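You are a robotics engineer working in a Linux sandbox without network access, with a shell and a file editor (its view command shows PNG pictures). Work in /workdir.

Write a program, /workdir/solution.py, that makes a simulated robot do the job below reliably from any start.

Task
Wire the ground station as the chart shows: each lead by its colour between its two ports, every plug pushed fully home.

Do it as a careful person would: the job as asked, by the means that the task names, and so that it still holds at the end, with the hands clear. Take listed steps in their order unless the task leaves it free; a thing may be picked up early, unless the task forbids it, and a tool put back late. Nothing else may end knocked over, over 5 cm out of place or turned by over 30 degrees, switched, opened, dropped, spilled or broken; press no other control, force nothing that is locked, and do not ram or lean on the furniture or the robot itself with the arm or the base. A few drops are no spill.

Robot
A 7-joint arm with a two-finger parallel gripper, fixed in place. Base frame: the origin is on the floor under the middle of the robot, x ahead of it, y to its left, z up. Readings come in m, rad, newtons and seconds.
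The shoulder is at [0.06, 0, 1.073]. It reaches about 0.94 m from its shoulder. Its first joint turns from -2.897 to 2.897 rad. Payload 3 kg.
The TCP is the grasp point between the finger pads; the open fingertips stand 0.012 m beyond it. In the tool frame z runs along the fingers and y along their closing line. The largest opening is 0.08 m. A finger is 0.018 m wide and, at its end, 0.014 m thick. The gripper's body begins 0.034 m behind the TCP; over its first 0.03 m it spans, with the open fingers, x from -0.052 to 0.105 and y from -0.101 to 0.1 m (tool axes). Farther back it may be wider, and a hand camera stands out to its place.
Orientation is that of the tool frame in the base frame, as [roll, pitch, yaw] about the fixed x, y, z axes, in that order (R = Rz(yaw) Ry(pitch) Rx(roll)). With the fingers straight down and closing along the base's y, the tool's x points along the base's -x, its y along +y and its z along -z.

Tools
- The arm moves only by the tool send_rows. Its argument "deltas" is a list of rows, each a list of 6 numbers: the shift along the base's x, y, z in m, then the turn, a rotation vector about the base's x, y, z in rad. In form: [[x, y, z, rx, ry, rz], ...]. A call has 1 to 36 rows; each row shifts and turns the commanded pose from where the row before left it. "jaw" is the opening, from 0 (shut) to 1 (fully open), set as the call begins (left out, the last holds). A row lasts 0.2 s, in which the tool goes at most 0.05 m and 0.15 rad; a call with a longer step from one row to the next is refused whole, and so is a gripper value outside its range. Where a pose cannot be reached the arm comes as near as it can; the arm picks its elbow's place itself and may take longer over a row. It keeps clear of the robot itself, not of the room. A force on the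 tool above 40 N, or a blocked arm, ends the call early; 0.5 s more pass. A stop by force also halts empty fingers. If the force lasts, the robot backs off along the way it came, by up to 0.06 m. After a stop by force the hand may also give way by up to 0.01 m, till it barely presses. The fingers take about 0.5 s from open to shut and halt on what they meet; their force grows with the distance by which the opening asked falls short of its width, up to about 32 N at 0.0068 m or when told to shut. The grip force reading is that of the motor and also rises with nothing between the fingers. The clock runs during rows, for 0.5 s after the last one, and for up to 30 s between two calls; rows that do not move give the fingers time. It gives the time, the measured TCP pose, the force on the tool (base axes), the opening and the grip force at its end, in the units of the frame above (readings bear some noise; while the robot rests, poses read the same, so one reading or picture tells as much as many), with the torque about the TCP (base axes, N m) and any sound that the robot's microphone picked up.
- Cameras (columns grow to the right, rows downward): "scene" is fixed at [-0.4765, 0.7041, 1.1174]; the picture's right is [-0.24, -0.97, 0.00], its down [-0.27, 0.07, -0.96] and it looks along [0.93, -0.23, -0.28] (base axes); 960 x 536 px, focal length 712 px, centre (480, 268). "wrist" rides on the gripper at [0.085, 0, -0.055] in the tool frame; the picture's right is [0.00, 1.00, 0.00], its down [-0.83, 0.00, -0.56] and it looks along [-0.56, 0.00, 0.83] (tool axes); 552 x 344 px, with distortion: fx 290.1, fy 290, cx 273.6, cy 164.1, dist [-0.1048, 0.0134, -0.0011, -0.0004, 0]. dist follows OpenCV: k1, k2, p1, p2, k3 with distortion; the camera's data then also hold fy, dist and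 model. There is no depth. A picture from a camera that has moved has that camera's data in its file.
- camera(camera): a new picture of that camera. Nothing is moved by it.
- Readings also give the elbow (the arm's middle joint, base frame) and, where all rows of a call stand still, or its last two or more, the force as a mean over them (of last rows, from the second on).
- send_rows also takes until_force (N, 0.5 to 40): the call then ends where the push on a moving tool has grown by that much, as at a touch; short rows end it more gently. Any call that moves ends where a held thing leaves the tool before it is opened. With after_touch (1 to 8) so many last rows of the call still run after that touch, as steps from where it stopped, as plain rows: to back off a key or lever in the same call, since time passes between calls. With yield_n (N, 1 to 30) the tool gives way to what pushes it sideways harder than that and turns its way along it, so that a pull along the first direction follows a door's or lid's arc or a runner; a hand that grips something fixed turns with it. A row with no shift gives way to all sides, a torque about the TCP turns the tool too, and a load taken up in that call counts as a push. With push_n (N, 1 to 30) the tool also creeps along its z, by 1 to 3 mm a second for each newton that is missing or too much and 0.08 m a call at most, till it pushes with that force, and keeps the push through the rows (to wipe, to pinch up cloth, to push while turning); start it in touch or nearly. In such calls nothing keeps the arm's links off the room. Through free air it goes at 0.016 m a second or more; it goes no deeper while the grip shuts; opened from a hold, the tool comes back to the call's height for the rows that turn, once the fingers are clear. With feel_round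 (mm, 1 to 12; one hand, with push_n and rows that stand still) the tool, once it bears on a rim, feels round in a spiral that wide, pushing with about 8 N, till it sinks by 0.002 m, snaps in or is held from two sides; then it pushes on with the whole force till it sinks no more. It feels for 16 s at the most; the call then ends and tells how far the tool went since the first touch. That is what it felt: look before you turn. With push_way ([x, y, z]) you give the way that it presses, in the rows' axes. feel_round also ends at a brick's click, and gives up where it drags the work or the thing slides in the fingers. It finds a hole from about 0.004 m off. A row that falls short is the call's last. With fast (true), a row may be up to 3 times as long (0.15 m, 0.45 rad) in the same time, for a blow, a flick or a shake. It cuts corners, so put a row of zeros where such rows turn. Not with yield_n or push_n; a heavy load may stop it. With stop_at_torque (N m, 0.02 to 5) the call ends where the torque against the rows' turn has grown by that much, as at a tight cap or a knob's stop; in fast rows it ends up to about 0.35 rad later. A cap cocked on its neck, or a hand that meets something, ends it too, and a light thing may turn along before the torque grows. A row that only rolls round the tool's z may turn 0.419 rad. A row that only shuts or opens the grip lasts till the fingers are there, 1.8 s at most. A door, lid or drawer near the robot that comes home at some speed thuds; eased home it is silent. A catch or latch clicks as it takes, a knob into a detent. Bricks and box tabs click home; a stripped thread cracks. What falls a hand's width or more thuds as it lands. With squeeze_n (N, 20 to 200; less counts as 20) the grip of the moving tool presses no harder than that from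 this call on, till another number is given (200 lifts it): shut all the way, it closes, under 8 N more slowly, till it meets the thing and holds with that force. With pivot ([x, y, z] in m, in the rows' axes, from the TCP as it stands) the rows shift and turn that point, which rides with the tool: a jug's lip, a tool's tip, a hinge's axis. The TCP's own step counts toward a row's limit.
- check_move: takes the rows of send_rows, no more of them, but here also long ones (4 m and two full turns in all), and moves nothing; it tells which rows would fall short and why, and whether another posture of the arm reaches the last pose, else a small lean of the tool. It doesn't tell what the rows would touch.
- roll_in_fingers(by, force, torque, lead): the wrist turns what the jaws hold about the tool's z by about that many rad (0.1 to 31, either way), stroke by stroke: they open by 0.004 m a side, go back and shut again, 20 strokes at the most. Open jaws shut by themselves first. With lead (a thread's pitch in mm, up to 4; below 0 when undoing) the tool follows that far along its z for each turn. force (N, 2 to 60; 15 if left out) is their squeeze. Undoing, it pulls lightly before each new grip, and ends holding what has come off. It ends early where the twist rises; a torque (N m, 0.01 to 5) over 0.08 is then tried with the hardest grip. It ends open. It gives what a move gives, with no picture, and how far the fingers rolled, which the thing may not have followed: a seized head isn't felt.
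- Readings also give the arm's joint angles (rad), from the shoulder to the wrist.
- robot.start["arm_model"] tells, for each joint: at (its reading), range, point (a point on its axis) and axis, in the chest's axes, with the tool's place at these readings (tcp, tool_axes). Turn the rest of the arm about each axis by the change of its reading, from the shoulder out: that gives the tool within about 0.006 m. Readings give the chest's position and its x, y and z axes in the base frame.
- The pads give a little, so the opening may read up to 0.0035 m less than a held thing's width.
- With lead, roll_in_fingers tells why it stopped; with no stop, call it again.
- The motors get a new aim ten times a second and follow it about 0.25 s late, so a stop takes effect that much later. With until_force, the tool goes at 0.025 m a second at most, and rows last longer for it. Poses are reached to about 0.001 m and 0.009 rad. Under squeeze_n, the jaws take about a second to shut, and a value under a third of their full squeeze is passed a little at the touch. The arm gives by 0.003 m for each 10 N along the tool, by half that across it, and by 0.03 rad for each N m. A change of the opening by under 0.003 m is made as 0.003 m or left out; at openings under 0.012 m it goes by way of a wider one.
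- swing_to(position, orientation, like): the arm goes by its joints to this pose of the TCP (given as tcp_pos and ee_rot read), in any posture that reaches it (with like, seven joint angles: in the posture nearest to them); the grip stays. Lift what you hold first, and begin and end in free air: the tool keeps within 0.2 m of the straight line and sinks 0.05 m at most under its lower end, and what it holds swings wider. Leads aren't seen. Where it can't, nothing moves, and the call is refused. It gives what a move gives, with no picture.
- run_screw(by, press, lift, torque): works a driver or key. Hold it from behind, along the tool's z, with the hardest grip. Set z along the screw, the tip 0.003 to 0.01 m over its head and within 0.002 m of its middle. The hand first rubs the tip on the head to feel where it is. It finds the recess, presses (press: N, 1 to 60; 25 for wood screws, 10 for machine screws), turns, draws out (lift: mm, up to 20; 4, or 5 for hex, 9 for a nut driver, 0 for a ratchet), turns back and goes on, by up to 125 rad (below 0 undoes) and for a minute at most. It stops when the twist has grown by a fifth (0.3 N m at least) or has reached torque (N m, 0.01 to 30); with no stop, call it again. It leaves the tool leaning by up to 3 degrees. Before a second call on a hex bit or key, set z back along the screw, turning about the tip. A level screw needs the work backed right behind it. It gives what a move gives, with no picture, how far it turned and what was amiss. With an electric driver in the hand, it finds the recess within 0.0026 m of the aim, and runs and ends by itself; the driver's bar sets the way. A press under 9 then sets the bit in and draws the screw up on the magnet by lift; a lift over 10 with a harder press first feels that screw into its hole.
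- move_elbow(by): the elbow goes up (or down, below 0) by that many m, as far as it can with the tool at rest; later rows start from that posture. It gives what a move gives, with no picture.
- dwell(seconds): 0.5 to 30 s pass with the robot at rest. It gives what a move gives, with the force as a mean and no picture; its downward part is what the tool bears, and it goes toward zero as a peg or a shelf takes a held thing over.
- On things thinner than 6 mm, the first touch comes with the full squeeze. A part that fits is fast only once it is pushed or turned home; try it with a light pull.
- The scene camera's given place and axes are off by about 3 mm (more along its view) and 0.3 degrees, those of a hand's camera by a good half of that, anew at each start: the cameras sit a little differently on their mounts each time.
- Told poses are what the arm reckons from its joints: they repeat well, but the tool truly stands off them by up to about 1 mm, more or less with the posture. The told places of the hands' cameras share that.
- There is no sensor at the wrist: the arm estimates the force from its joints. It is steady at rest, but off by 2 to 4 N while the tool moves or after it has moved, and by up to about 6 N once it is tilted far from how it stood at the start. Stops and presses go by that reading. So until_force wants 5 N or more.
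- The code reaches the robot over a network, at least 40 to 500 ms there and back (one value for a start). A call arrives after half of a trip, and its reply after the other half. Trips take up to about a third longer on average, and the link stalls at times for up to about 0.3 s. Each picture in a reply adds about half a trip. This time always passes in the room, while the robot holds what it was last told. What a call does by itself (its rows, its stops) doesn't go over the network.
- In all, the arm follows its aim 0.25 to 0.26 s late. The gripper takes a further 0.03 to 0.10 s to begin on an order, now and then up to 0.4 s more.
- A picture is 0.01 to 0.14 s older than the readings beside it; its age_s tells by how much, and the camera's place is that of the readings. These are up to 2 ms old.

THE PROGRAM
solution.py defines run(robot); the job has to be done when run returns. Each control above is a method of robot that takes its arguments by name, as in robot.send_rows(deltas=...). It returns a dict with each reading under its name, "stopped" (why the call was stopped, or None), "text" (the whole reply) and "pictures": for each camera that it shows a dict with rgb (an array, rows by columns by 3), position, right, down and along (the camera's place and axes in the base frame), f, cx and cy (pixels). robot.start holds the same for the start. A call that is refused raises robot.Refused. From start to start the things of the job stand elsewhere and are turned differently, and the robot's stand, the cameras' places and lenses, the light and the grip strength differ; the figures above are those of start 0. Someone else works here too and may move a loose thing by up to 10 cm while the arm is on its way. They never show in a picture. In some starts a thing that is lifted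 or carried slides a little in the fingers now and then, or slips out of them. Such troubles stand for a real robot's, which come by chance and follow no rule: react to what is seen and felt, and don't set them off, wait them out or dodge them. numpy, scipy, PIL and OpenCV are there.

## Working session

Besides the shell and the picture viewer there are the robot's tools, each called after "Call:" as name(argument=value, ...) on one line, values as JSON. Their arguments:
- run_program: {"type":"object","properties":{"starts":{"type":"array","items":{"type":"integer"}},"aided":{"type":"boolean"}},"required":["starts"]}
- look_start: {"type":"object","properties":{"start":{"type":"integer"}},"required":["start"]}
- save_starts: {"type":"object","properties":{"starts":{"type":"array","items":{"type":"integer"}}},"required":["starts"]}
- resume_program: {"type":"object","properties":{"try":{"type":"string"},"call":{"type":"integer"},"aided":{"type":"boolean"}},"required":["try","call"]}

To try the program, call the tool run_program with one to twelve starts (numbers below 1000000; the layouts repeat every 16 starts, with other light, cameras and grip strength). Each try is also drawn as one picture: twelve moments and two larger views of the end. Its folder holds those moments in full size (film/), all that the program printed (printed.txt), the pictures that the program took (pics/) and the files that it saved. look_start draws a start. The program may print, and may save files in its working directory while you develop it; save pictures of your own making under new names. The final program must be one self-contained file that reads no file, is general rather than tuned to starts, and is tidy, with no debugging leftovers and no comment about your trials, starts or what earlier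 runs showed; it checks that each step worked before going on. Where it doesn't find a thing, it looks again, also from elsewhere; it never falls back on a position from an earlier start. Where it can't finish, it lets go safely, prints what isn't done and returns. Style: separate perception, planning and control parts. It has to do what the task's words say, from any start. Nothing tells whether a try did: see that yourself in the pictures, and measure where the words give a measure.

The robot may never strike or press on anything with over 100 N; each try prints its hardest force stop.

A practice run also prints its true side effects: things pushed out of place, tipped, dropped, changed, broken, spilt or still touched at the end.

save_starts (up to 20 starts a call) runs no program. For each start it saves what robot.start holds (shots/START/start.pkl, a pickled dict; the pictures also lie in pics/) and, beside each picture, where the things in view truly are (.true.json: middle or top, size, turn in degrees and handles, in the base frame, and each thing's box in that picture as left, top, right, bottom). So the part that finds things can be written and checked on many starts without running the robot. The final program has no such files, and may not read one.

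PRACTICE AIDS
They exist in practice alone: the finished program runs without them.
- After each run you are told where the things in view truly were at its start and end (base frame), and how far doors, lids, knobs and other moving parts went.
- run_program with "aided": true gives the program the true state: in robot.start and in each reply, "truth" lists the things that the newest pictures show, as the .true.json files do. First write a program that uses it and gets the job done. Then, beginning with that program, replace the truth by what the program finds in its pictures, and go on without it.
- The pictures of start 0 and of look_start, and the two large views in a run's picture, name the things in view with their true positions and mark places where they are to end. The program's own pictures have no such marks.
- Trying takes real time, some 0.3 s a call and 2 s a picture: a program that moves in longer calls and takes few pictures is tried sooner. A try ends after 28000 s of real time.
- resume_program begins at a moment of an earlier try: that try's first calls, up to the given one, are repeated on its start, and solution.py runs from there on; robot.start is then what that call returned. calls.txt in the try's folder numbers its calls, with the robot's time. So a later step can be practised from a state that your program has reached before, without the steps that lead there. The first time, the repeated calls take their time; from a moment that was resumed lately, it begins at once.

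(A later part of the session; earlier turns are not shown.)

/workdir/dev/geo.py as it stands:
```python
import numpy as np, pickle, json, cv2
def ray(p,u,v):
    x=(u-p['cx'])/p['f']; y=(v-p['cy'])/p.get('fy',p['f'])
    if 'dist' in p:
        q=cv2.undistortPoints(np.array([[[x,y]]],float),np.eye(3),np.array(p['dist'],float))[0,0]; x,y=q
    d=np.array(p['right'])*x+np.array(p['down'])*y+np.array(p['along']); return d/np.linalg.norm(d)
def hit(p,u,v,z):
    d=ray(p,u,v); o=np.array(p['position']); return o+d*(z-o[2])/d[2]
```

View /tmp/a.png

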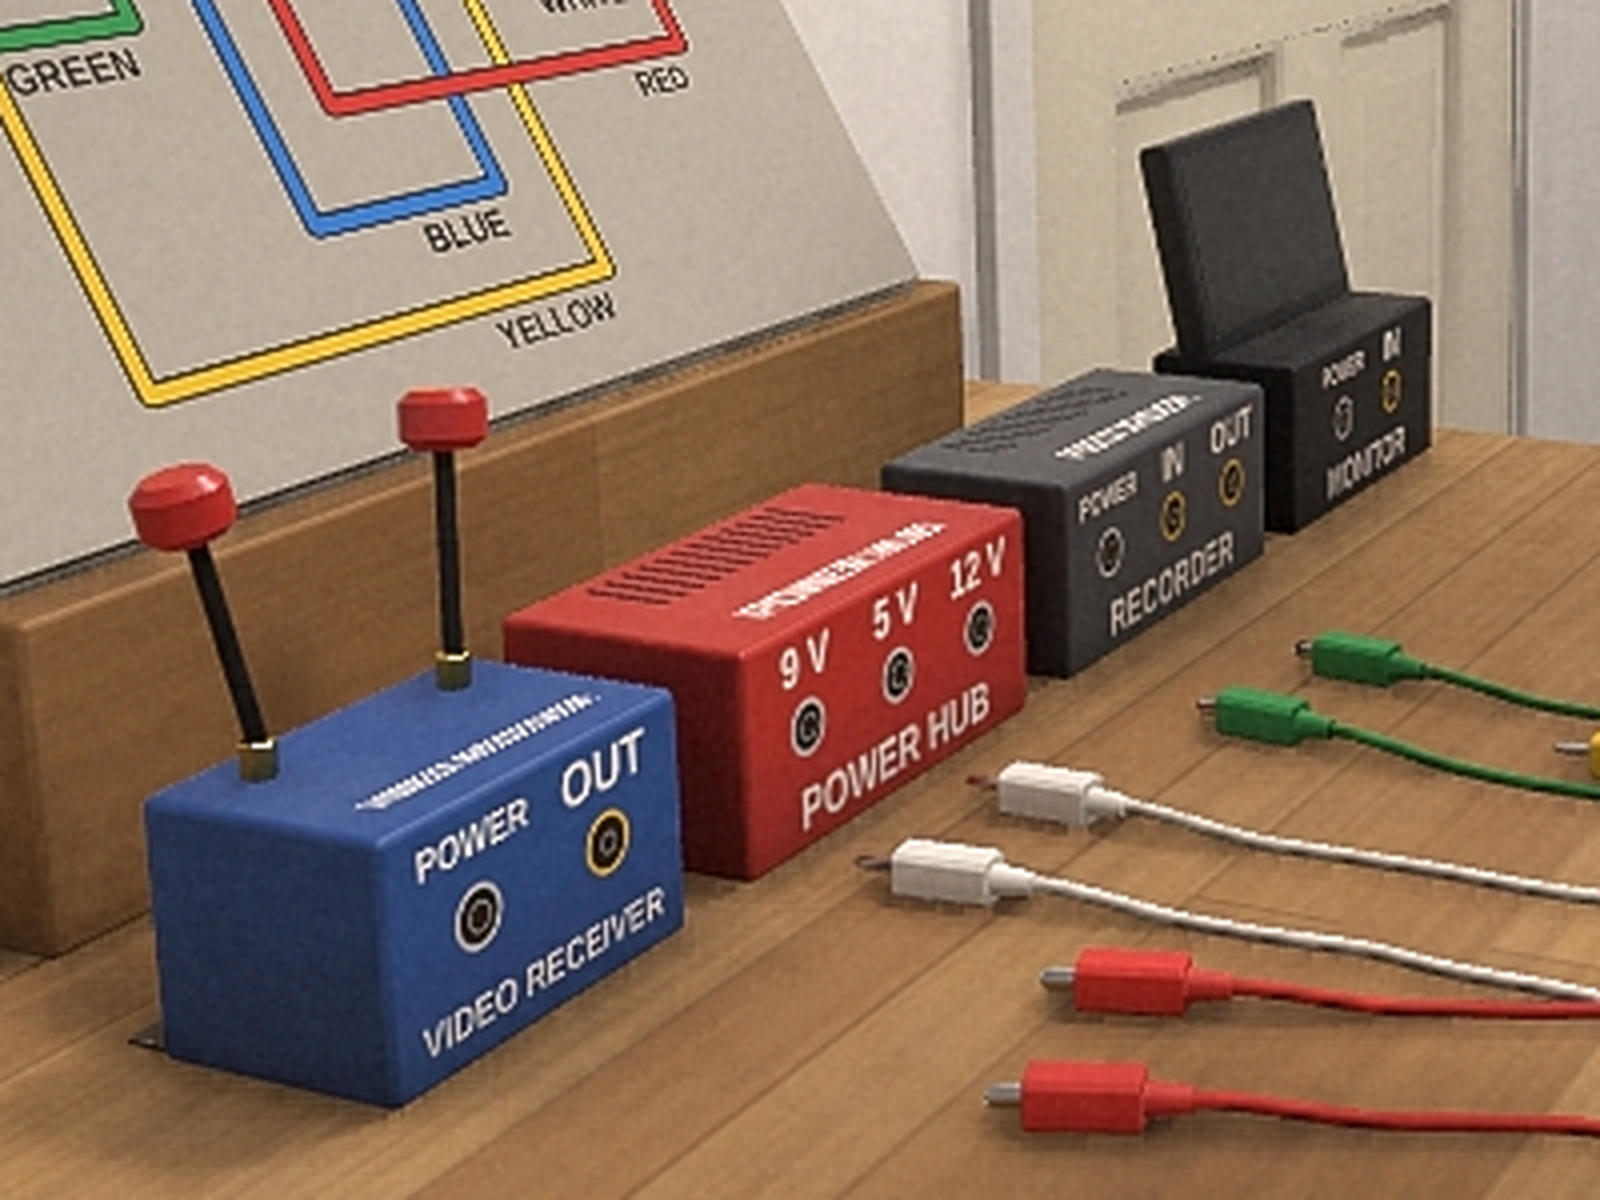

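```bash
cd /workdir; cat > dev/lib.py <<'E'
import numpy as np, pickle
from scipy.spatial.transform import Rotation as Rot
UP=np.array([0,0,1.])
def frame(yaw,tilt):
    f=np.array([np.cos(yaw),np.sin(yaw),0]); z=np.sin(tilt)*f-np.cos(tilt)*UP; x=-np.cos(tilt)*f-np.sin(tilt)*UP
    return np.column_stack([x,np.cross(z,x),z])
class Arm:
    def __init__(s,robot):
        s.r=robot; s.last=robot.start; s.log=[]
    @property
    def p(s): return np.array(s.last['tcp_pos'])
    @property
    def R(s): return Rot.from_euler('xyz',s.last['ee_rot']).as_matrix()
    def go(s,p,R=None,step=0.04,**k):
        R=s.R if R is None else R
        d=np.array(p)-s.p; w=Rot.from_matrix(R@s.R.T).as_rotvec()
        n=int(max(1,np.ceil(np.linalg.norm(d)/step),np.ceil(np.linalg.norm(w)/0.13)))
        s.last=s.r.send_rows(deltas=[list(np.r_[d,w]/n)]*n,**k)
        print('go',np.round(p,4),'err',np.round((s.p-p)*1e3,1),np.round(Rot.from_matrix(R@s.R.T).as_rotvec(),4),s.last['stopped'],s.last['contact_force'],s.last['gripper_width'],s.last['time_s'],list(s.last.get('pictures',{})))
        return s.last
    def pic(s,c='wrist'):
        r=s.r.camera(camera=c); s.log.append(r); pickle.dump(s.log,open('log.pkl','wb')); return r
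E
cat dev/lib.py > solution.py; cat >> solution.py <<'E'
def run(robot):
    a=Arm(robot)
    yaw=np.radians(43.6); f=np.array([np.cos(yaw),np.sin(yaw),0]); l=np.cross(UP,f)
    o=np.array([0.50,0.60,0.74])
    print(robot.start.keys())
    a.go(o-0.22*f+0.33*UP,frame(yaw,0.0)); print(a.last['text']); r=a.pic(); print(r['text'], r.keys())
    a.go(o-0.2*f+0.25*UP,frame(yaw,0.6)); a.pic()
    for s in (0.24,0.08,-0.08,-0.24):
        a.go(o-0.10*f+0.07*UP+s*l,frame(yaw,0.3)); print(a.last['joint angles']); a.pic()
    for s in (-0.24,-0.08,0.08,0.24):
        a.go(o-0.05*f+0.04*UP+s*l,frame(yaw,0.3),jaw=0.16); print(a.last['joint angles']); a.pic()
        a.pic('scene')
    a.go(a.p+0.1*UP-0.1*f,frame(yaw,0.0),jaw=1); a.pic()
    a.go([0.339,0.693,0.80],frame(np.radians(29),0.3),jaw=0.4); a.pic()
    a.go([0.339,0.693,0.765],frame(np.radians(29),0.3)); a.pic(); a.pic('scene')
    a.go([0.339,0.693,0.9],frame(np.radians(29),0.3)); 
E
```

```text
(no output)
```

Call:
run_program(starts=[0], aided=true)

```text
start 0: the program ran to its end; ended at 27 s after 32 calls; force stops 0; side effects: none; picture: runs/003_start0/film.png
truly, at the start (base frame, m): red lead middle [0.127, 0.741, 0.743]; red plug middle [0.238, 0.794, 0.746], turned -78.0 degrees; red plug middle [0.25, 0.736, 0.746], turned -78.0 degrees; white lead middle [0.247, 0.607, 0.743]; white plug middle [0.339, 0.693, 0.746], turned -61.0 degrees; white plug middle [0.368, 0.64, 0.746], turned -61.0 degrees; green lead middle [0.322, 0.484, 0.743]; green plug middle [0.412, 0.568, 0.746], turned -61.0 degrees; green plug middle [0.441, 0.516, 0.746], turned -61.0 degrees; yellow lead middle [0.313, 0.341, 0.741]; yellow plug middle [0.37, 0.452, 0.746], turned -41.0 degrees; yellow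 plug middle [0.415, 0.413, 0.746], turned -41.0 degrees; blue lead middle [0.53, 0.271, 0.743]; blue plug middle [0.614, 0.362, 0.746], turned -57.0 degrees; blue plug middle [0.646, 0.311, 0.746], turned -57.0 degrees
truly, at the end (base frame, m): red lead middle [0.127, 0.741, 0.743]; red plug middle [0.238, 0.794, 0.746], turned -78.0 degrees; red plug middle [0.25, 0.736, 0.746], turned -78.0 degrees; white lead middle [0.247, 0.607, 0.743]; white plug middle [0.339, 0.693, 0.746], turned -61.0 degrees; white plug middle [0.368, 0.64, 0.746], turned -61.0 degrees; green lead middle [0.322, 0.484, 0.743]; green plug middle [0.412, 0.568, 0.746], turned -61.0 degrees; green plug middle [0.441, 0.516, 0.746], turned -61.0 degrees; yellow lead middle [0.313, 0.341, 0.741]; yellow plug middle [0.37, 0.452, 0.746], turned -41.0 degrees; yellow plug middle [0.415, 0.413, 0.746], turned -41.0 degrees; blue lead middle [0.53, 0.271, 0.743]; blue plug middle [0.614, 0.362, 0.746], turned -57.0 degrees; blue plug middle [0.646, 0.311, 0.746], turned -57.0 degrees; wiring chart middle [0.647, 0.799, 0.963], turned -44.0 degrees
sition', 'chest axes', 'truth', 'pictures', 'arm_model'])
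go [0.3407 0.4483 1.07  ] err [ 0.   0.7 -0.1] [0.0012 0.0039 0.0034] None [1.2, -0.8, -1.5] 0.0799 2.5 []
time_s: 2.5
tcp_pos: [0.3407, 0.449, 1.0699]
ee_rot: [-3.138, 0.002, -2.384]
contact_force: [1.2, -0.8, -1.5]
moment: [0.16, 0.09, 0.0]
gripper_width: 0.0799
grasp_force: 0.2
joint angles: [0.593, -0.056, 0.414, 2.135, 0.023, 1.058, 0.237]
elbow: [0.0889, 0.06, 1.3929]
joints allow a turn about the tool's z of: [1.745, -3.84]
chest position: [0.0001, -0.0002, 1.0729]
chest axes: [[1.0, 0.0001, 0.0], [-0.0001, 1.0, 0.0001], [0.0, -0.0001, 1.0]]
taken dict_keys(['stopped', 'text', 'taken', 'truth', 'pictures'])
go [0.3552 0.4621 0.99  ] err [ 0.4 -1.   0.7] [ 0.0045 -0.004  -0.0043] None [1.4, -0.9, -1.1] 0.0799 4.4 []
go [0.2621 0.7048 0.81  ] err [-0.1  0.4 -1.2] [0.0011 0.0038 0.0014] None [1.0, -0.3, 0.0] 0.0799 6.8 []
[0.86, 0.923, 0.534, 1.56, -0.969, 0.663, 1.15]
go [0.3724 0.589  0.81  ] err [-0.5  0.2  0.5] [-0.0108 -0.0034 -0.0028] None [1.5, 0.1, -1.6] 0.0799 8.5 []
[0.559, 0.759, 0.524, 1.874, -1.014, 0.456, 1.038]
go [0.4828 0.4731 0.81  ] err [-0.1  0.3  0. ] [-0.0011 -0.0038 -0.0047] None [0.5, -1.6, -1.2] 0.0799 10.1 []
[0.276, 0.695, 0.513, 2.005, -0.967, 0.34, 0.768]
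go [0.5931 0.3572 0.81  ] err [-0.2  0.7 -0.2] [0.0039 0.0064 0.0056] None [1.1, -0.6, -0.5] 0.0799 12.5 []
[-0.026, 0.731, 0.562, 1.988, -0.904, 0.326, 0.442]
go [0.6293 0.3917 0.78  ] err [ 1.3 -0.5  0.7] [ 0.001  -0.0032 -0.0041] None [-0.1, -0.1, 0.3] 0.0129 14.9 []
[0.049, 0.904, 0.546, 1.761, -0.873, 0.398, 0.374]
go [0.519  0.5076 0.78  ] err [ 0.  -0.3  0.4] [0.0046 0.0071 0.0009] None [2.3, -1.0, -2.3] 0.0129 16.7 []
[0.342, 0.86, 0.485, 1.787, -0.963, 0.4, 0.728]
go [0.4086 0.6235 0.78  ] err [-0.   0.  -0.7] [-0.0039 -0.0037  0.0037] None [0.1, -0.7, -0.2] 0.0129 18.5 []
[0.628, 0.92, 0.471, 1.649, -0.949, 0.497, 0.937]
go [0.2983 0.7393 0.78  ] err [ 0.3 -0.1  0. ] [-0.0003  0.0025 -0.0022] None [-0.8, 1.6, -0.6] 0.0129 20.8 []
[0.909, 1.096, 0.501, 1.304, -0.916, 0.698, 1.021]
go [0.2262 0.6702 0.88  ] err [-1.1  1.  -0.5] [ 0.0023 -0.0047 -0.0036] None [-0.1, 0.3, -0.2] 0.0799 23.2 []
go [0.339 0.693 0.8  ] err [ 0.7 -0.7  0.3] [ 0.0023 -0.001   0.    ] None [-1.8, -0.8, -0.7] 0.0323 24.7 []
go [0.339 0.693 0.765] err [0.5 0.7 1. ] [-0.0033  0.0028  0.0081] None [-0.5, -1.4, -0.6] 0.0323 25.6 []
go [0.339 0.693 0.9  ] err [-0.2 -0.7 -1.1] [ 0.0004  0.0025 -0.001 ] None [0.4, -0.7, -2.0] 0.0323 27.3 []
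```

```bash
cd /workdir; ls runs/003_start0 runs/003_start0/pics | head -70; cat runs/003_start0/calls.txt | head -8 | cut -c1-200; cat > dev/mont.py <<'E'
import sys,glob
from PIL import Image, ImageDraw
def mont(files,out,cols=3,scale=1.0,rot=True,crop=None):
    ims=[]
    for f in files:
        im=Image.open(f).convert('RGB') if isinstance(f,str) else Image.fromarray(f)
        if rot and im.size==(552,344): im=im.rotate(180)
        if crop: im=im.crop(crop)
        im=im.resize((int(im.width*scale),int(im.height*scale)),Image.LANCZOS)
        if isinstance(f,str): ImageDraw.Draw(im).text((3,3),f.split('/')[-1],fill=(255,0,255))
        ims.append(im)
    w=max(i.width for i in ims);h=max(i.height for i in ims)
    M=Image.new('RGB',(w*cols,h*((len(ims)+cols-1)//cols)))
    for k,i in enumerate(ims): M.paste(i,((k%cols)*w,(k//cols)*h))
    M.save(out)
if __name__=='__main__':
    mont(sys.argv[4:],sys.argv[1],int(sys.argv[2]),float(sys.argv[3]))
E
python3 dev/mont.py /tmp/a.png 3 1.2 $(ls runs/003_start0/pics/*wrist.png | tail -n 13 | head -12)
```

```text
runs/003_start0:
calls.txt
film
film.png
log.pkl
pics
printed.txt
solution.py

runs/003_start0/pics:
000_scene.json
000_scene.png
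000_wrist.json
000_wrist.png
002_wrist.json
002_wrist.png
004_wrist.json
004_wrist.png
007_wrist.json
007_wrist.png
009_wrist.json
009_wrist.png
011_wrist.json
011_wrist.png
014_wrist.json
014_wrist.png
016_wrist.json
016_wrist.png
017_scene.json
017_scene.png
019_wrist.json
019_wrist.png
020_scene.json
020_scene.png
022_wrist.json
022_wrist.png
023_scene.json
023_scene.png
025_wrist.json
025_wrist.png
026_scene.json
026_scene.png
028_wrist.json
028_wrist.png
030_wrist.json
030_wrist.png
032_wrist.json
032_wrist.png
033_scene.json
033_scene.png
1 2.5 s send_rows
2 2.6 s camera
3 4.4 s send_rows
4 4.5 s camera
5 6.8 s send_rows
6 6.9 s camera
7 8.5 s send_rows
8 8.5 s camera
```

View /tmp/a.png

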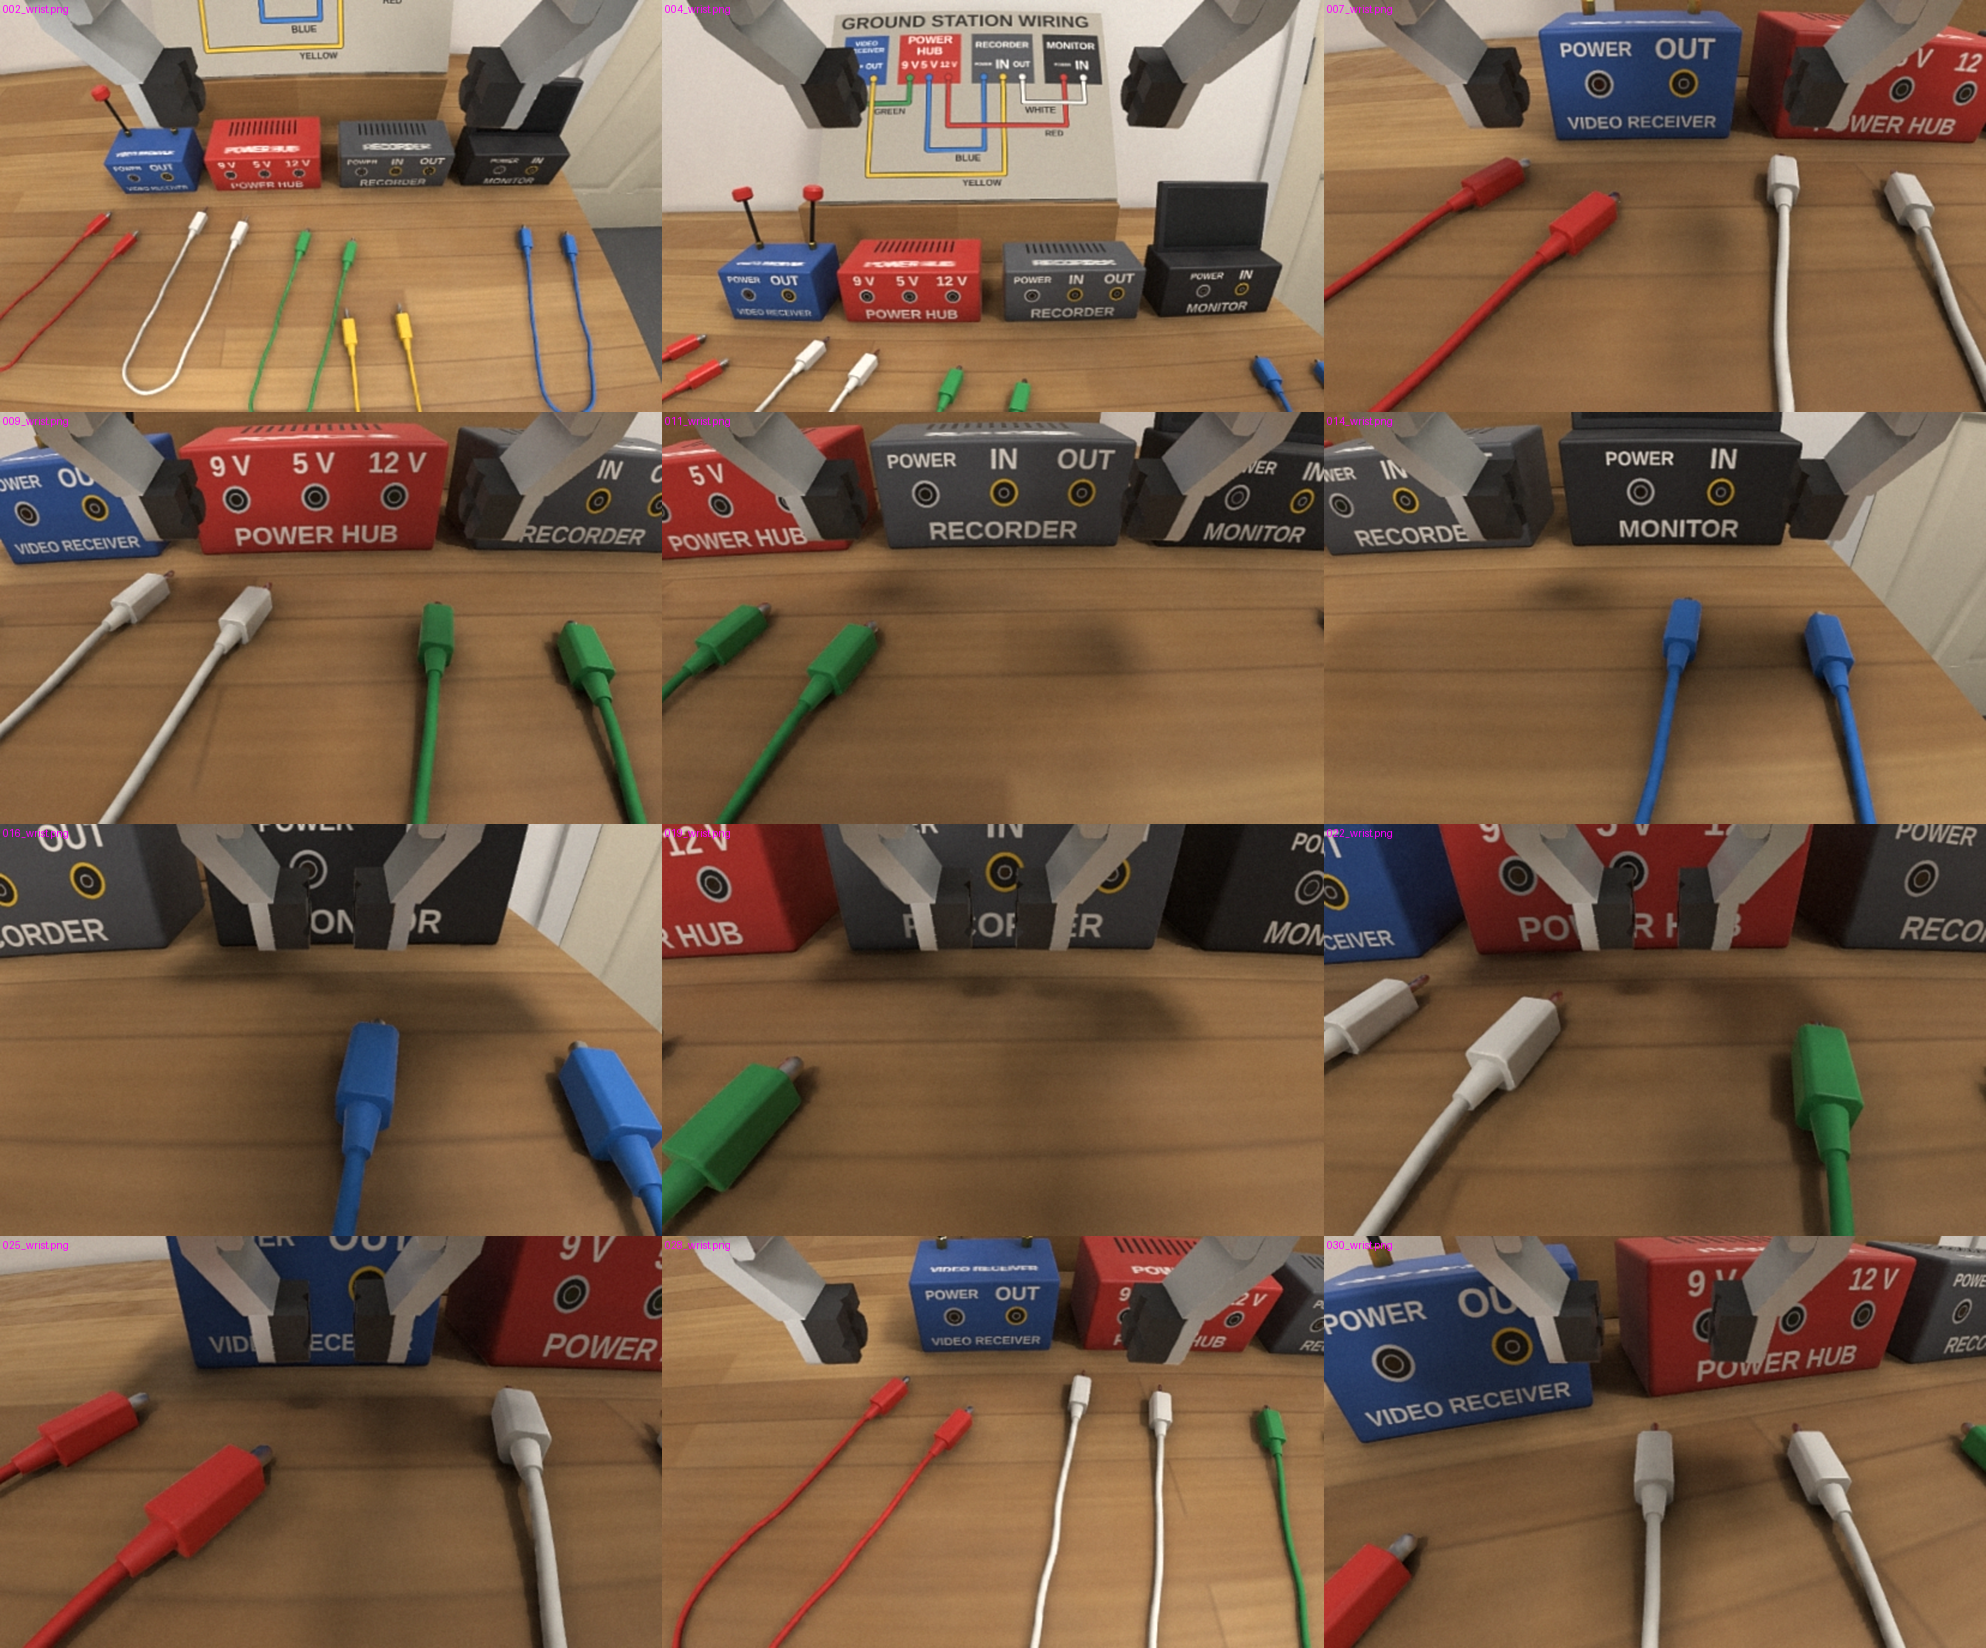

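```bash
cd /workdir; python3 -c "
from PIL import Image
M=Image.new('RGB',(1800,1300))
P='runs/003_start0/pics/'
M.paste(Image.open(P+'017_scene.png').crop((380,140,680,340)).resize((900,600),Image.LANCZOS),(0,0))
M.paste(Image.open(P+'033_scene.png').crop((200,220,500,420)).resize((900,600),Image.LANCZOS),(900,0))
M.paste(Image.open(P+'022_wrist.png').rotate(180).crop((460,10,540,80)).resize((800,700),Image.BICUBIC),(0,600))
M.paste(Image.open(P+'032_wrist.png').rotate(180).crop((120,0,440,250)).resize((900,700),Image.BICUBIC),(900,600))
M.save('/tmp/a.png')"
```

```text
(no output)
```

View /tmp/a.png

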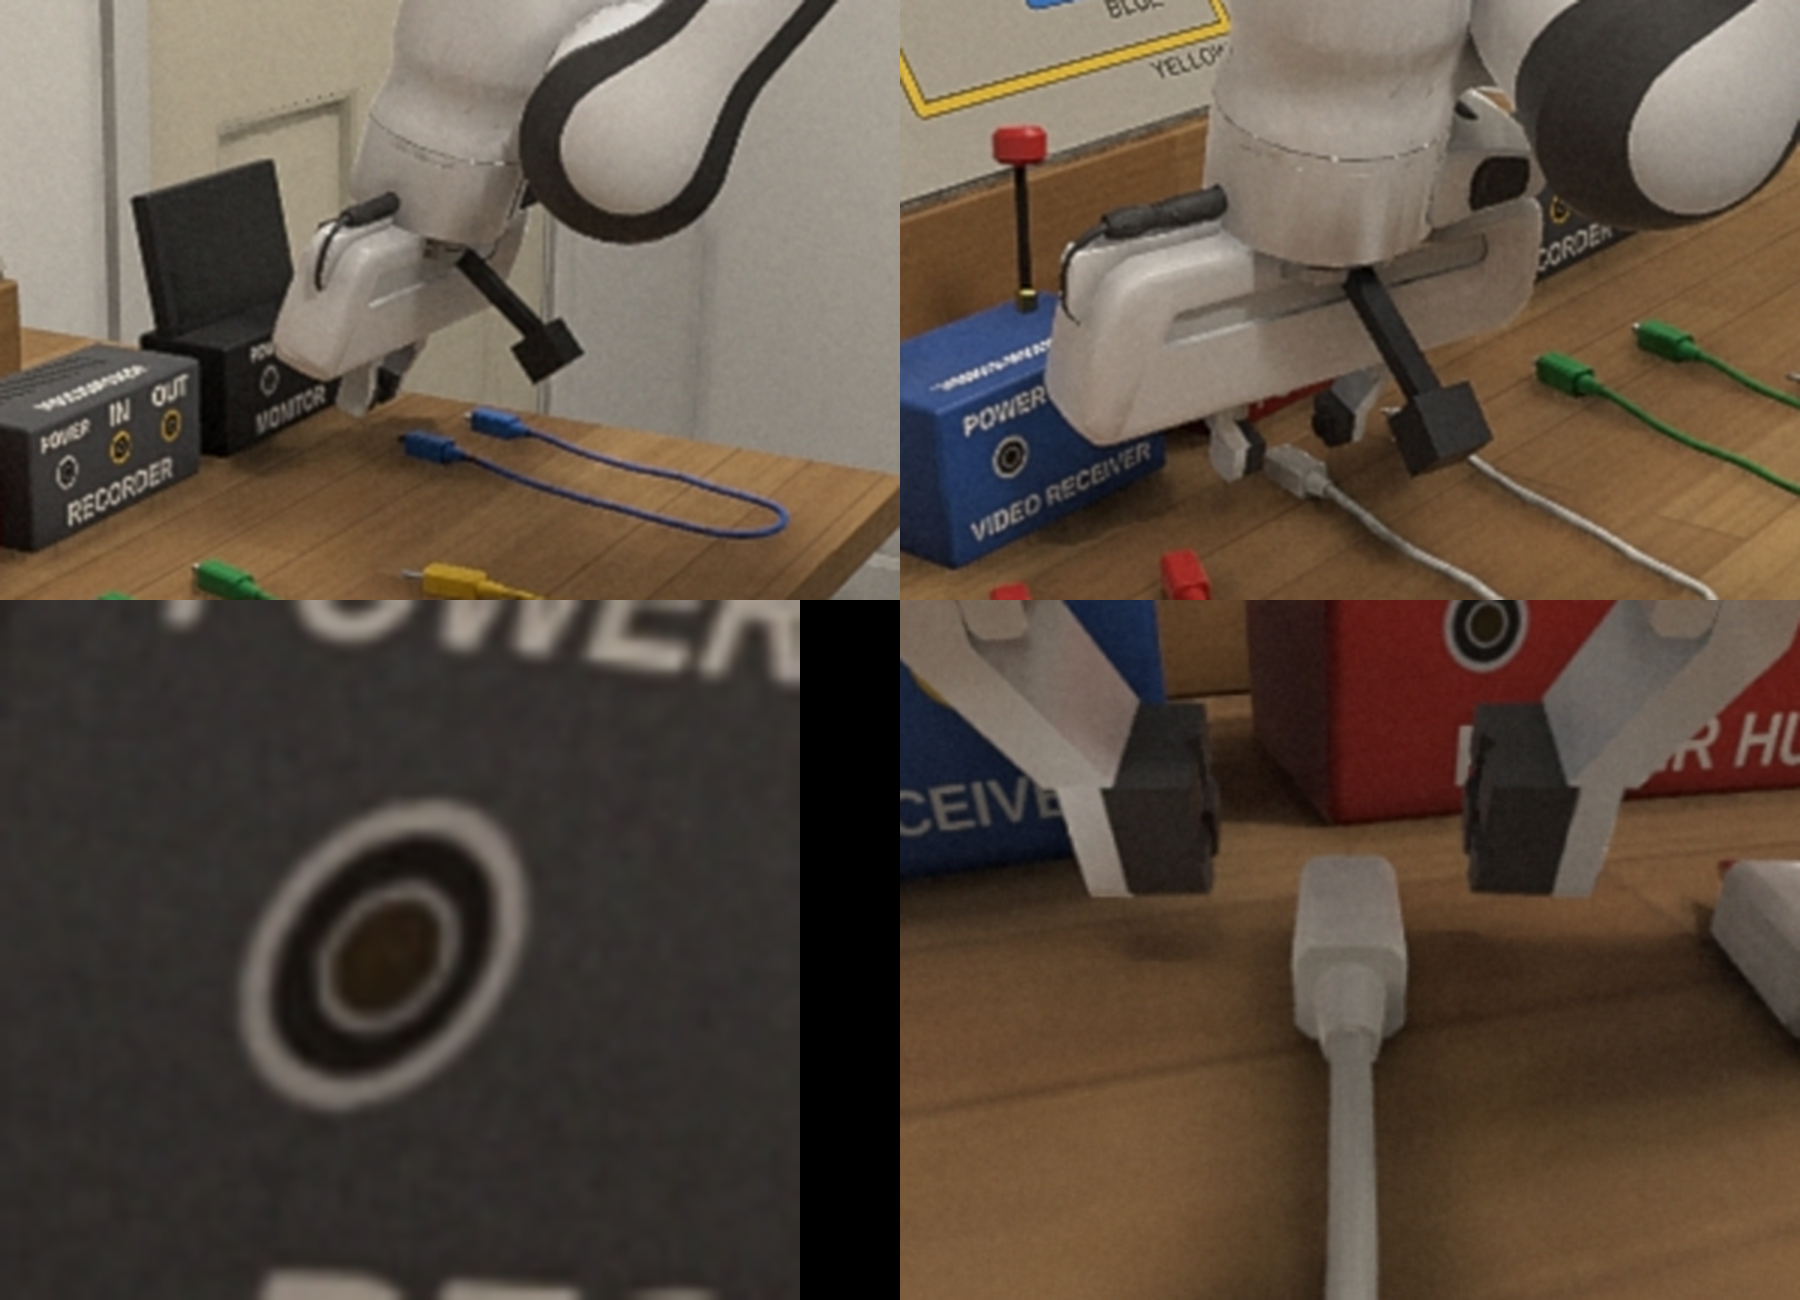

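```bash
cd /workdir; cat >> dev/geo.py <<'E'
def proj(p,X):
    X=np.asarray(X,float)-np.array(p['position']); z=X@np.array(p['along']); x=X@np.array(p['right'])/z; y=X@np.array(p['down'])/z
    if 'dist' in p:
        k1,k2,p1,p2,k3=p['dist']; r2=x*x+y*y; g=1+k1*r2+k2*r2**2+k3*r2**3
        x,y=x*g+2*p1*x*y+p2*(r2+2*x*x), y*g+p1*(r2+2*y*y)+2*p2*x*y
    return np.stack([x*p['f']+p['cx'],y*p.get('fy',p['f'])+p['cy']],-1)
def rect(p,o,a,b,wa,wb,res):
    A,B=np.meshgrid(np.arange(-wa,wa+1e-9,res),np.arange(-wb,wb+1e-9,res))
    uv=proj(p,o+A[...,None]*a+B[...,None]*b).astype(np.float32)
    return cv2.remap(p['rgb'],uv[...,0],uv[...,1],cv2.INTER_CUBIC)
def tri(ps,uvs):
    A=np.zeros((3,3));b=np.zeros(3)
    for p,uv in zip(ps,uvs):
        d=ray(p,*uv);M=np.eye(3)-np.outer(d,d);A+=M;b+=M@np.array(p['position'])
    return np.linalg.solve(A,b)
E
cat > dev/t1.py <<'E'
import sys; sys.path.insert(0,'dev')
from geo import *
L=pickle.load(open('runs/003_start0/log.pkl','rb'))
W=[r['pictures']['wrist'] for r in L if 'wrist' in r['pictures']]
print(L[0]['taken'], [k for k in L[0]['pictures']['wrist']])
UP=np.array([0,0,1.]); yaw=np.radians(43.6); f=np.array([np.cos(yaw),np.sin(yaw),0]); l=np.cross(UP,f)
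def up(x,y,c,r): return (551-((x-662*c)/1.2),343-((y-412*r)/1.2))
a=[(748,294),(788,295),(867,296),(909,297),(952,296),(1032,296),(1075,295),(1117,294),(1203,291),(1241,289)]
b=[(1598,84,2),(1683,83,2),(236,499,3),(315,496,3),(394,495,3),(925,493,4),(1003,492,4),(1081,492,4),(1640,491,5),(1721,491,5)]
def templ(res):
    n=int(0.0085/res); g=np.arange(-n,n+1)*res; r=np.hypot(*np.meshgrid(g,g))*1e3
    T=np.exp(-((r-6.5)/0.8)**2)+0.4*np.exp(-((r-3.1)/0.5)**2); return T.astype(np.float32)
P=[]
for (x,y),(x2,y2,k) in zip(a,b):
    X=tri([W[1],W[k]],[up(x,y,1,0),up(x2,y2,k%3,k//3)])
    for it in range(2):
      ps=[];uvs=[]
      for p in W:
        uv=proj(p,X)
        if not(20<uv[0]<530 and 20<uv[1]<325): continue
        im=rect(p,X,-l,-UP,0.012,0.012,0.0002)[...,1].astype(np.float32)
        s=cv2.matchTemplate(im,templ(0.0002),cv2.TM_CCOEFF_NORMED); _,m,_,(i,j)=cv2.minMaxLoc(s)
        if m<0.6: continue
        c=(s.shape[0]-1)/2; ps.append(p); uvs.append(proj(p,X-l*(i-c)*0.0002-UP*(j-c)*0.0002))
      X=tri(ps,uvs)
    P.append(X); print(X.round(4),len(ps),np.round([np.linalg.norm(proj(p,X)-uv) for p,uv in zip(ps,uvs)],1))
P=np.array(P); np.save('dev/ports0.npy',P); print(np.linalg.norm(np.diff(P,axis=0),axis=1).round(4)); print(np.degrees(np.arctan2(np.diff(P[:,1]),np.diff(P[:,0])))+90)
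ims=[]
for idx,k in (([0,1],2),([2,3,4],3),([5,6,7],4),([8,9],5)):
    c=P[idx].mean(0); d=P[idx[-1]]-P[idx[0]]; d[2]=0; d/=np.linalg.norm(d)
    im=rect(W[k],c,d,-UP,0.08,0.045,0.0002).copy()
    for g in range(0,801,50): im[:8,g]=255
    for g in range(25,451,50): im[g,:8]=255
    ims.append(im)
cv2.imwrite('/tmp/a.png',np.vstack([np.hstack(ims[:2]),np.hstack(ims[2:])])[...,::-1])
E
python3 dev/t1.py
```

```text
 ['position', 'right', 'down', 'along', 'f', 'cx', 'cy', 'fy', 'dist', 'model', 'age_s', 'rgb']Traceback (most recent call last):
  File "/workdir/dev/t1.py", line 25, in <module>
    X=tri(ps,uvs)
  File "/workdir/dev/geo.py", line 23, in tri
    return np.linalg.solve(A,b)
           ~~~~~~~~~~~~~~~^^^^^
    r = gufunc(a, b, signature=signature)
    raise LinAlgError("Singular matrix")
numpy.linalg.LinAlgError: Singular matrix
```

View /tmp/a.png

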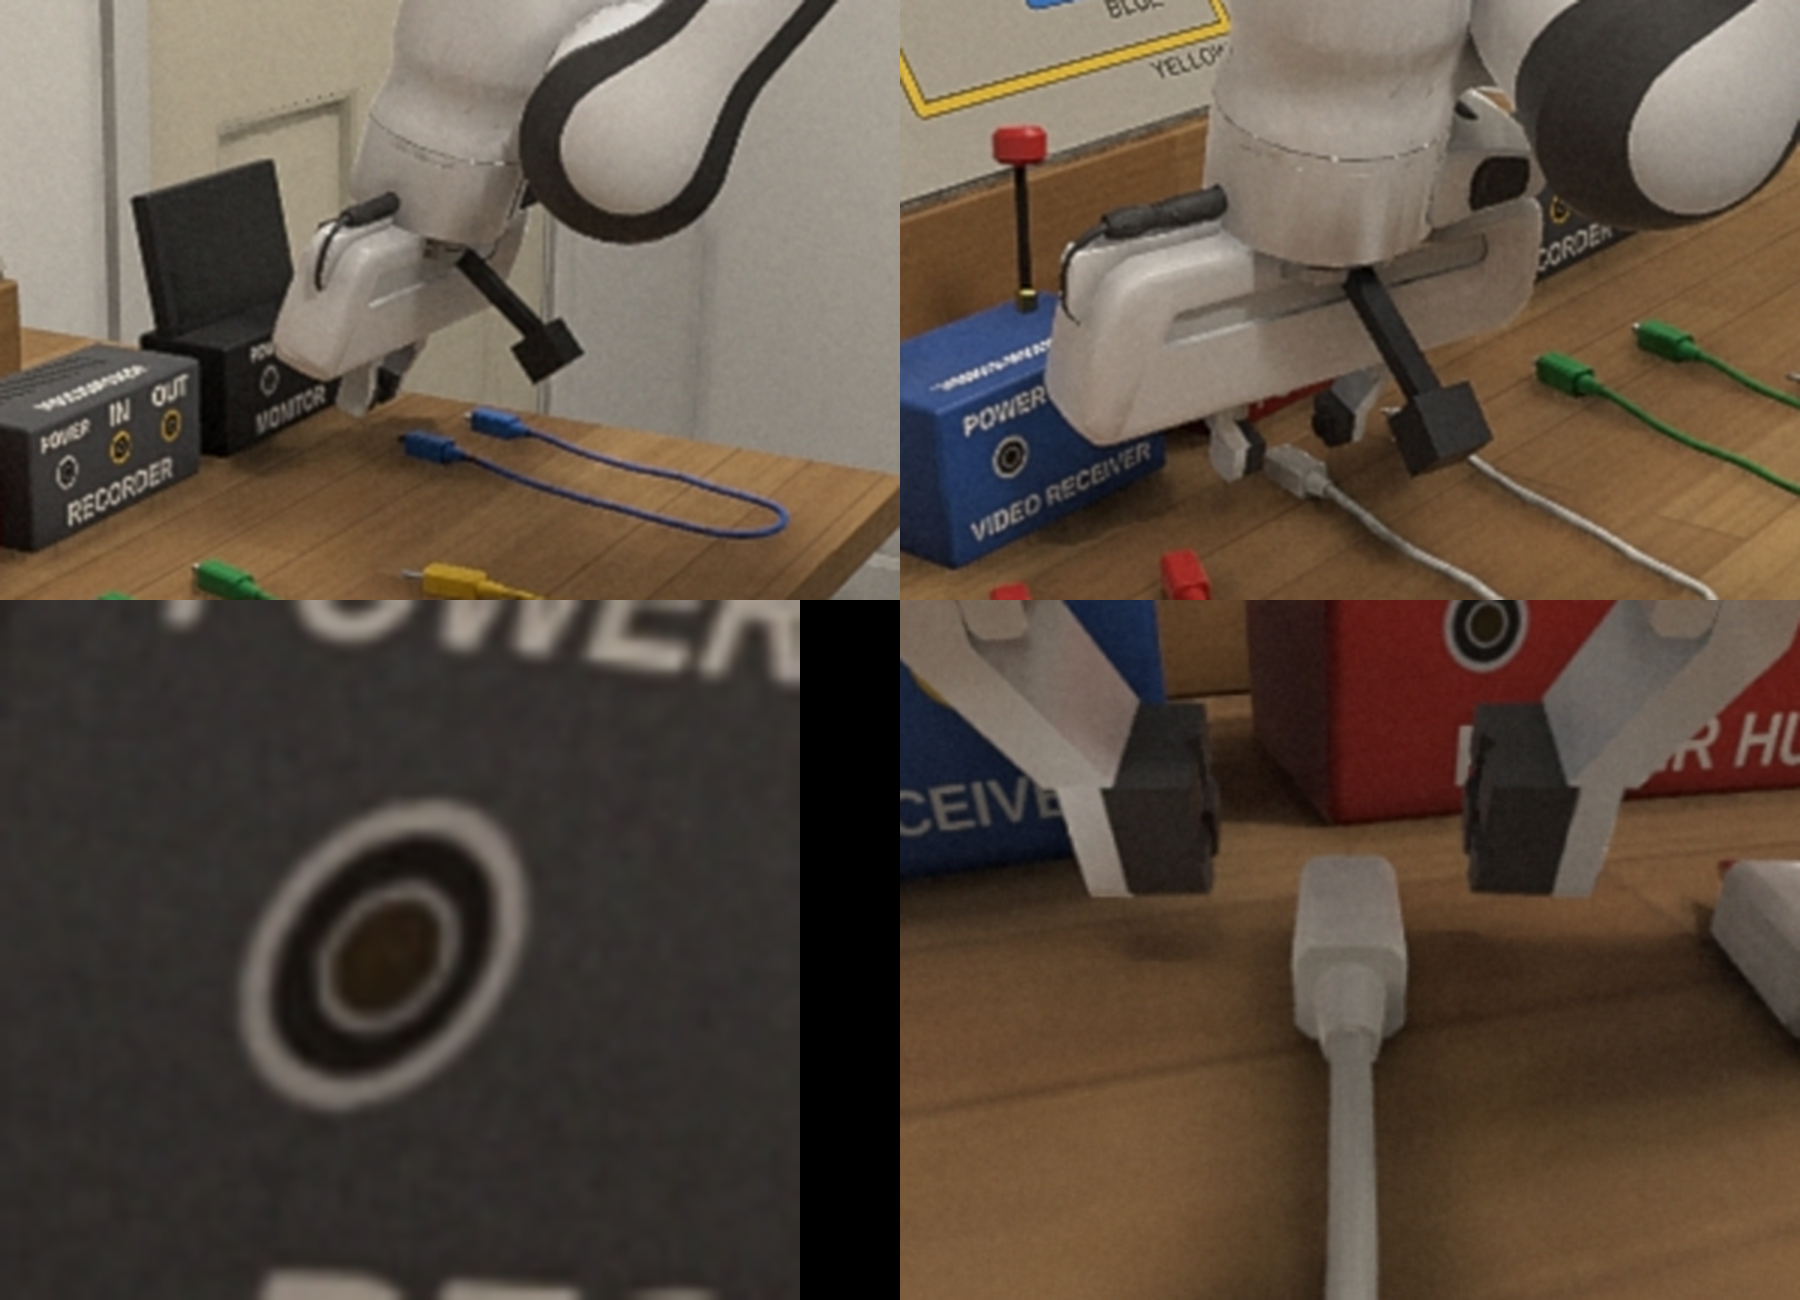

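```bash
cd /workdir; python3 - <<'E'
s=open('dev/t1.py').read()
s=s[:s.index('P=[]')]+'''
for (x,y),(x2,y2,k) in list(zip(a,b)):
    X=tri([W[1],W[k]],[up(x,y,1,0),up(x2,y2,k%3,k//3)]); print(X)
    im=rect(W[k],X,-l,-UP,0.012,0.012,0.0002)[...,1].astype(np.float32)
    g=np.arange(-60,61)*0.2; r=np.hypot(*np.meshgrid(g,g))
    print([int(im[(abs(r-q)<0.25)].mean()) for q in np.arange(0,10,0.5)])
'''
exec(s)
E
```

```text
 ['position', 'right', 'down', 'along', 'f', 'cx', 'cy', 'fy', 'dist', 'model', 'age_s', 'rgb']
[0.31167377 0.79969109 0.77256838]
[18, 18, 18, 17, 20, 36, 62, 76, 67, 44, 27, 29, 51, 90, 124, 133, 115, 86, 65, 58]
[0.34540119 0.76480749 0.77298849]
[20, 19, 20, 29, 50, 66, 60, 38, 23, 21, 20, 23, 37, 65, 96, 105, 89, 66, 50, 47]
[0.40716697 0.70050036 0.77391755]
[25, 23, 22, 22, 30, 49, 71, 76, 64, 48, 35, 38, 64, 104, 133, 133, 109, 77, 55, 46]
[0.43782452 0.66640384 0.77487084]
[21, 20, 18, 18, 26, 43, 62, 70, 61, 45, 32, 37, 64, 99, 122, 119, 95, 67, 48, 41]
[0.47158837 0.63616669 0.7742502 ]
[22, 22, 22, 21, 22, 32, 51, 66, 59, 36, 21, 24, 46, 81, 108, 107, 81, 53, 38, 33]
[0.52929157 0.57433781 0.77501541]
[23, 23, 22, 21, 25, 44, 67, 81, 67, 40, 25, 34, 66, 108, 138, 135, 106, 77, 62, 60]
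[0.56089772 0.54213128 0.7752616 ]
[12, 15, 20, 37, 63, 76, 64, 43, 28, 23, 23, 35, 63, 100, 124, 120, 95, 70, 59, 57]
[0.59275319 0.51002112 0.77541331]
[17, 18, 23, 38, 56, 62, 51, 34, 23, 19, 19, 29, 53, 84, 103, 97, 77, 57, 48, 47]
[0.66573943 0.44068629 0.77418466]
[18, 17, 16, 13, 18, 37, 68, 85, 71, 43, 25, 30, 62, 110, 145, 140, 100, 58, 37, 33]
[0.7007515  0.4075138  0.77389098]
[13, 14, 17, 33, 59, 75, 63, 38, 24, 21, 20, 24, 48, 89, 122, 120, 88, 51, 31, 28]
```

```bash
cd /workdir; sed -i 's/(r-6.5)\/0.8/(r-7.25)\/0.9/; s/(r-3.1)\/0.5/(r-3.0)\/0.9/; s/n=int(0.0085/n=int(0.009/' dev/t1.py; python3 dev/t1.py
```

```text
 ['position', 'right', 'down', 'along', 'f', 'cx', 'cy', 'fy', 'dist', 'model', 'age_s', 'rgb']
[0.311  0.7982 0.7733] 5 [0.4 0.5 0.6 0.8 0.9]
[0.345  0.7641 0.7732] 5 [0.8 0.8 0.3 0.3 1.5]
[0.4072 0.702  0.7736] 5 [1.  0.1 1.1 1.2 0.6]
[0.44   0.6695 0.7734] 6 [0.9 0.4 0.2 0.5 1.6 0.5]
[0.4719 0.6361 0.7736] 6 [0.9 0.5 0.8 1.  0.3 1.8]
[0.5319 0.5774 0.7733] 3 [0.7 0.  1.6]
[0.564  0.5448 0.7736] 5 [0.7 0.6 0.  0.6 1.5]
[0.5964 0.5118 0.7735] 3 [0.3 0.5 0.4]
[0.6661 0.4405 0.7741] 5 [0.7 0.2 1.4 0.1 0.4]
[0.6987 0.4062 0.7745] 3 [0.5 0.6 0.2]
[0.0482 0.0879 0.0462 0.0462 0.084  0.0457 0.0462 0.0997 0.0473]
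[45.05689926 45.03737224 45.23388268 43.62992255 45.63655886 44.57111102
 44.52769876 44.3422598  43.46378114]
```

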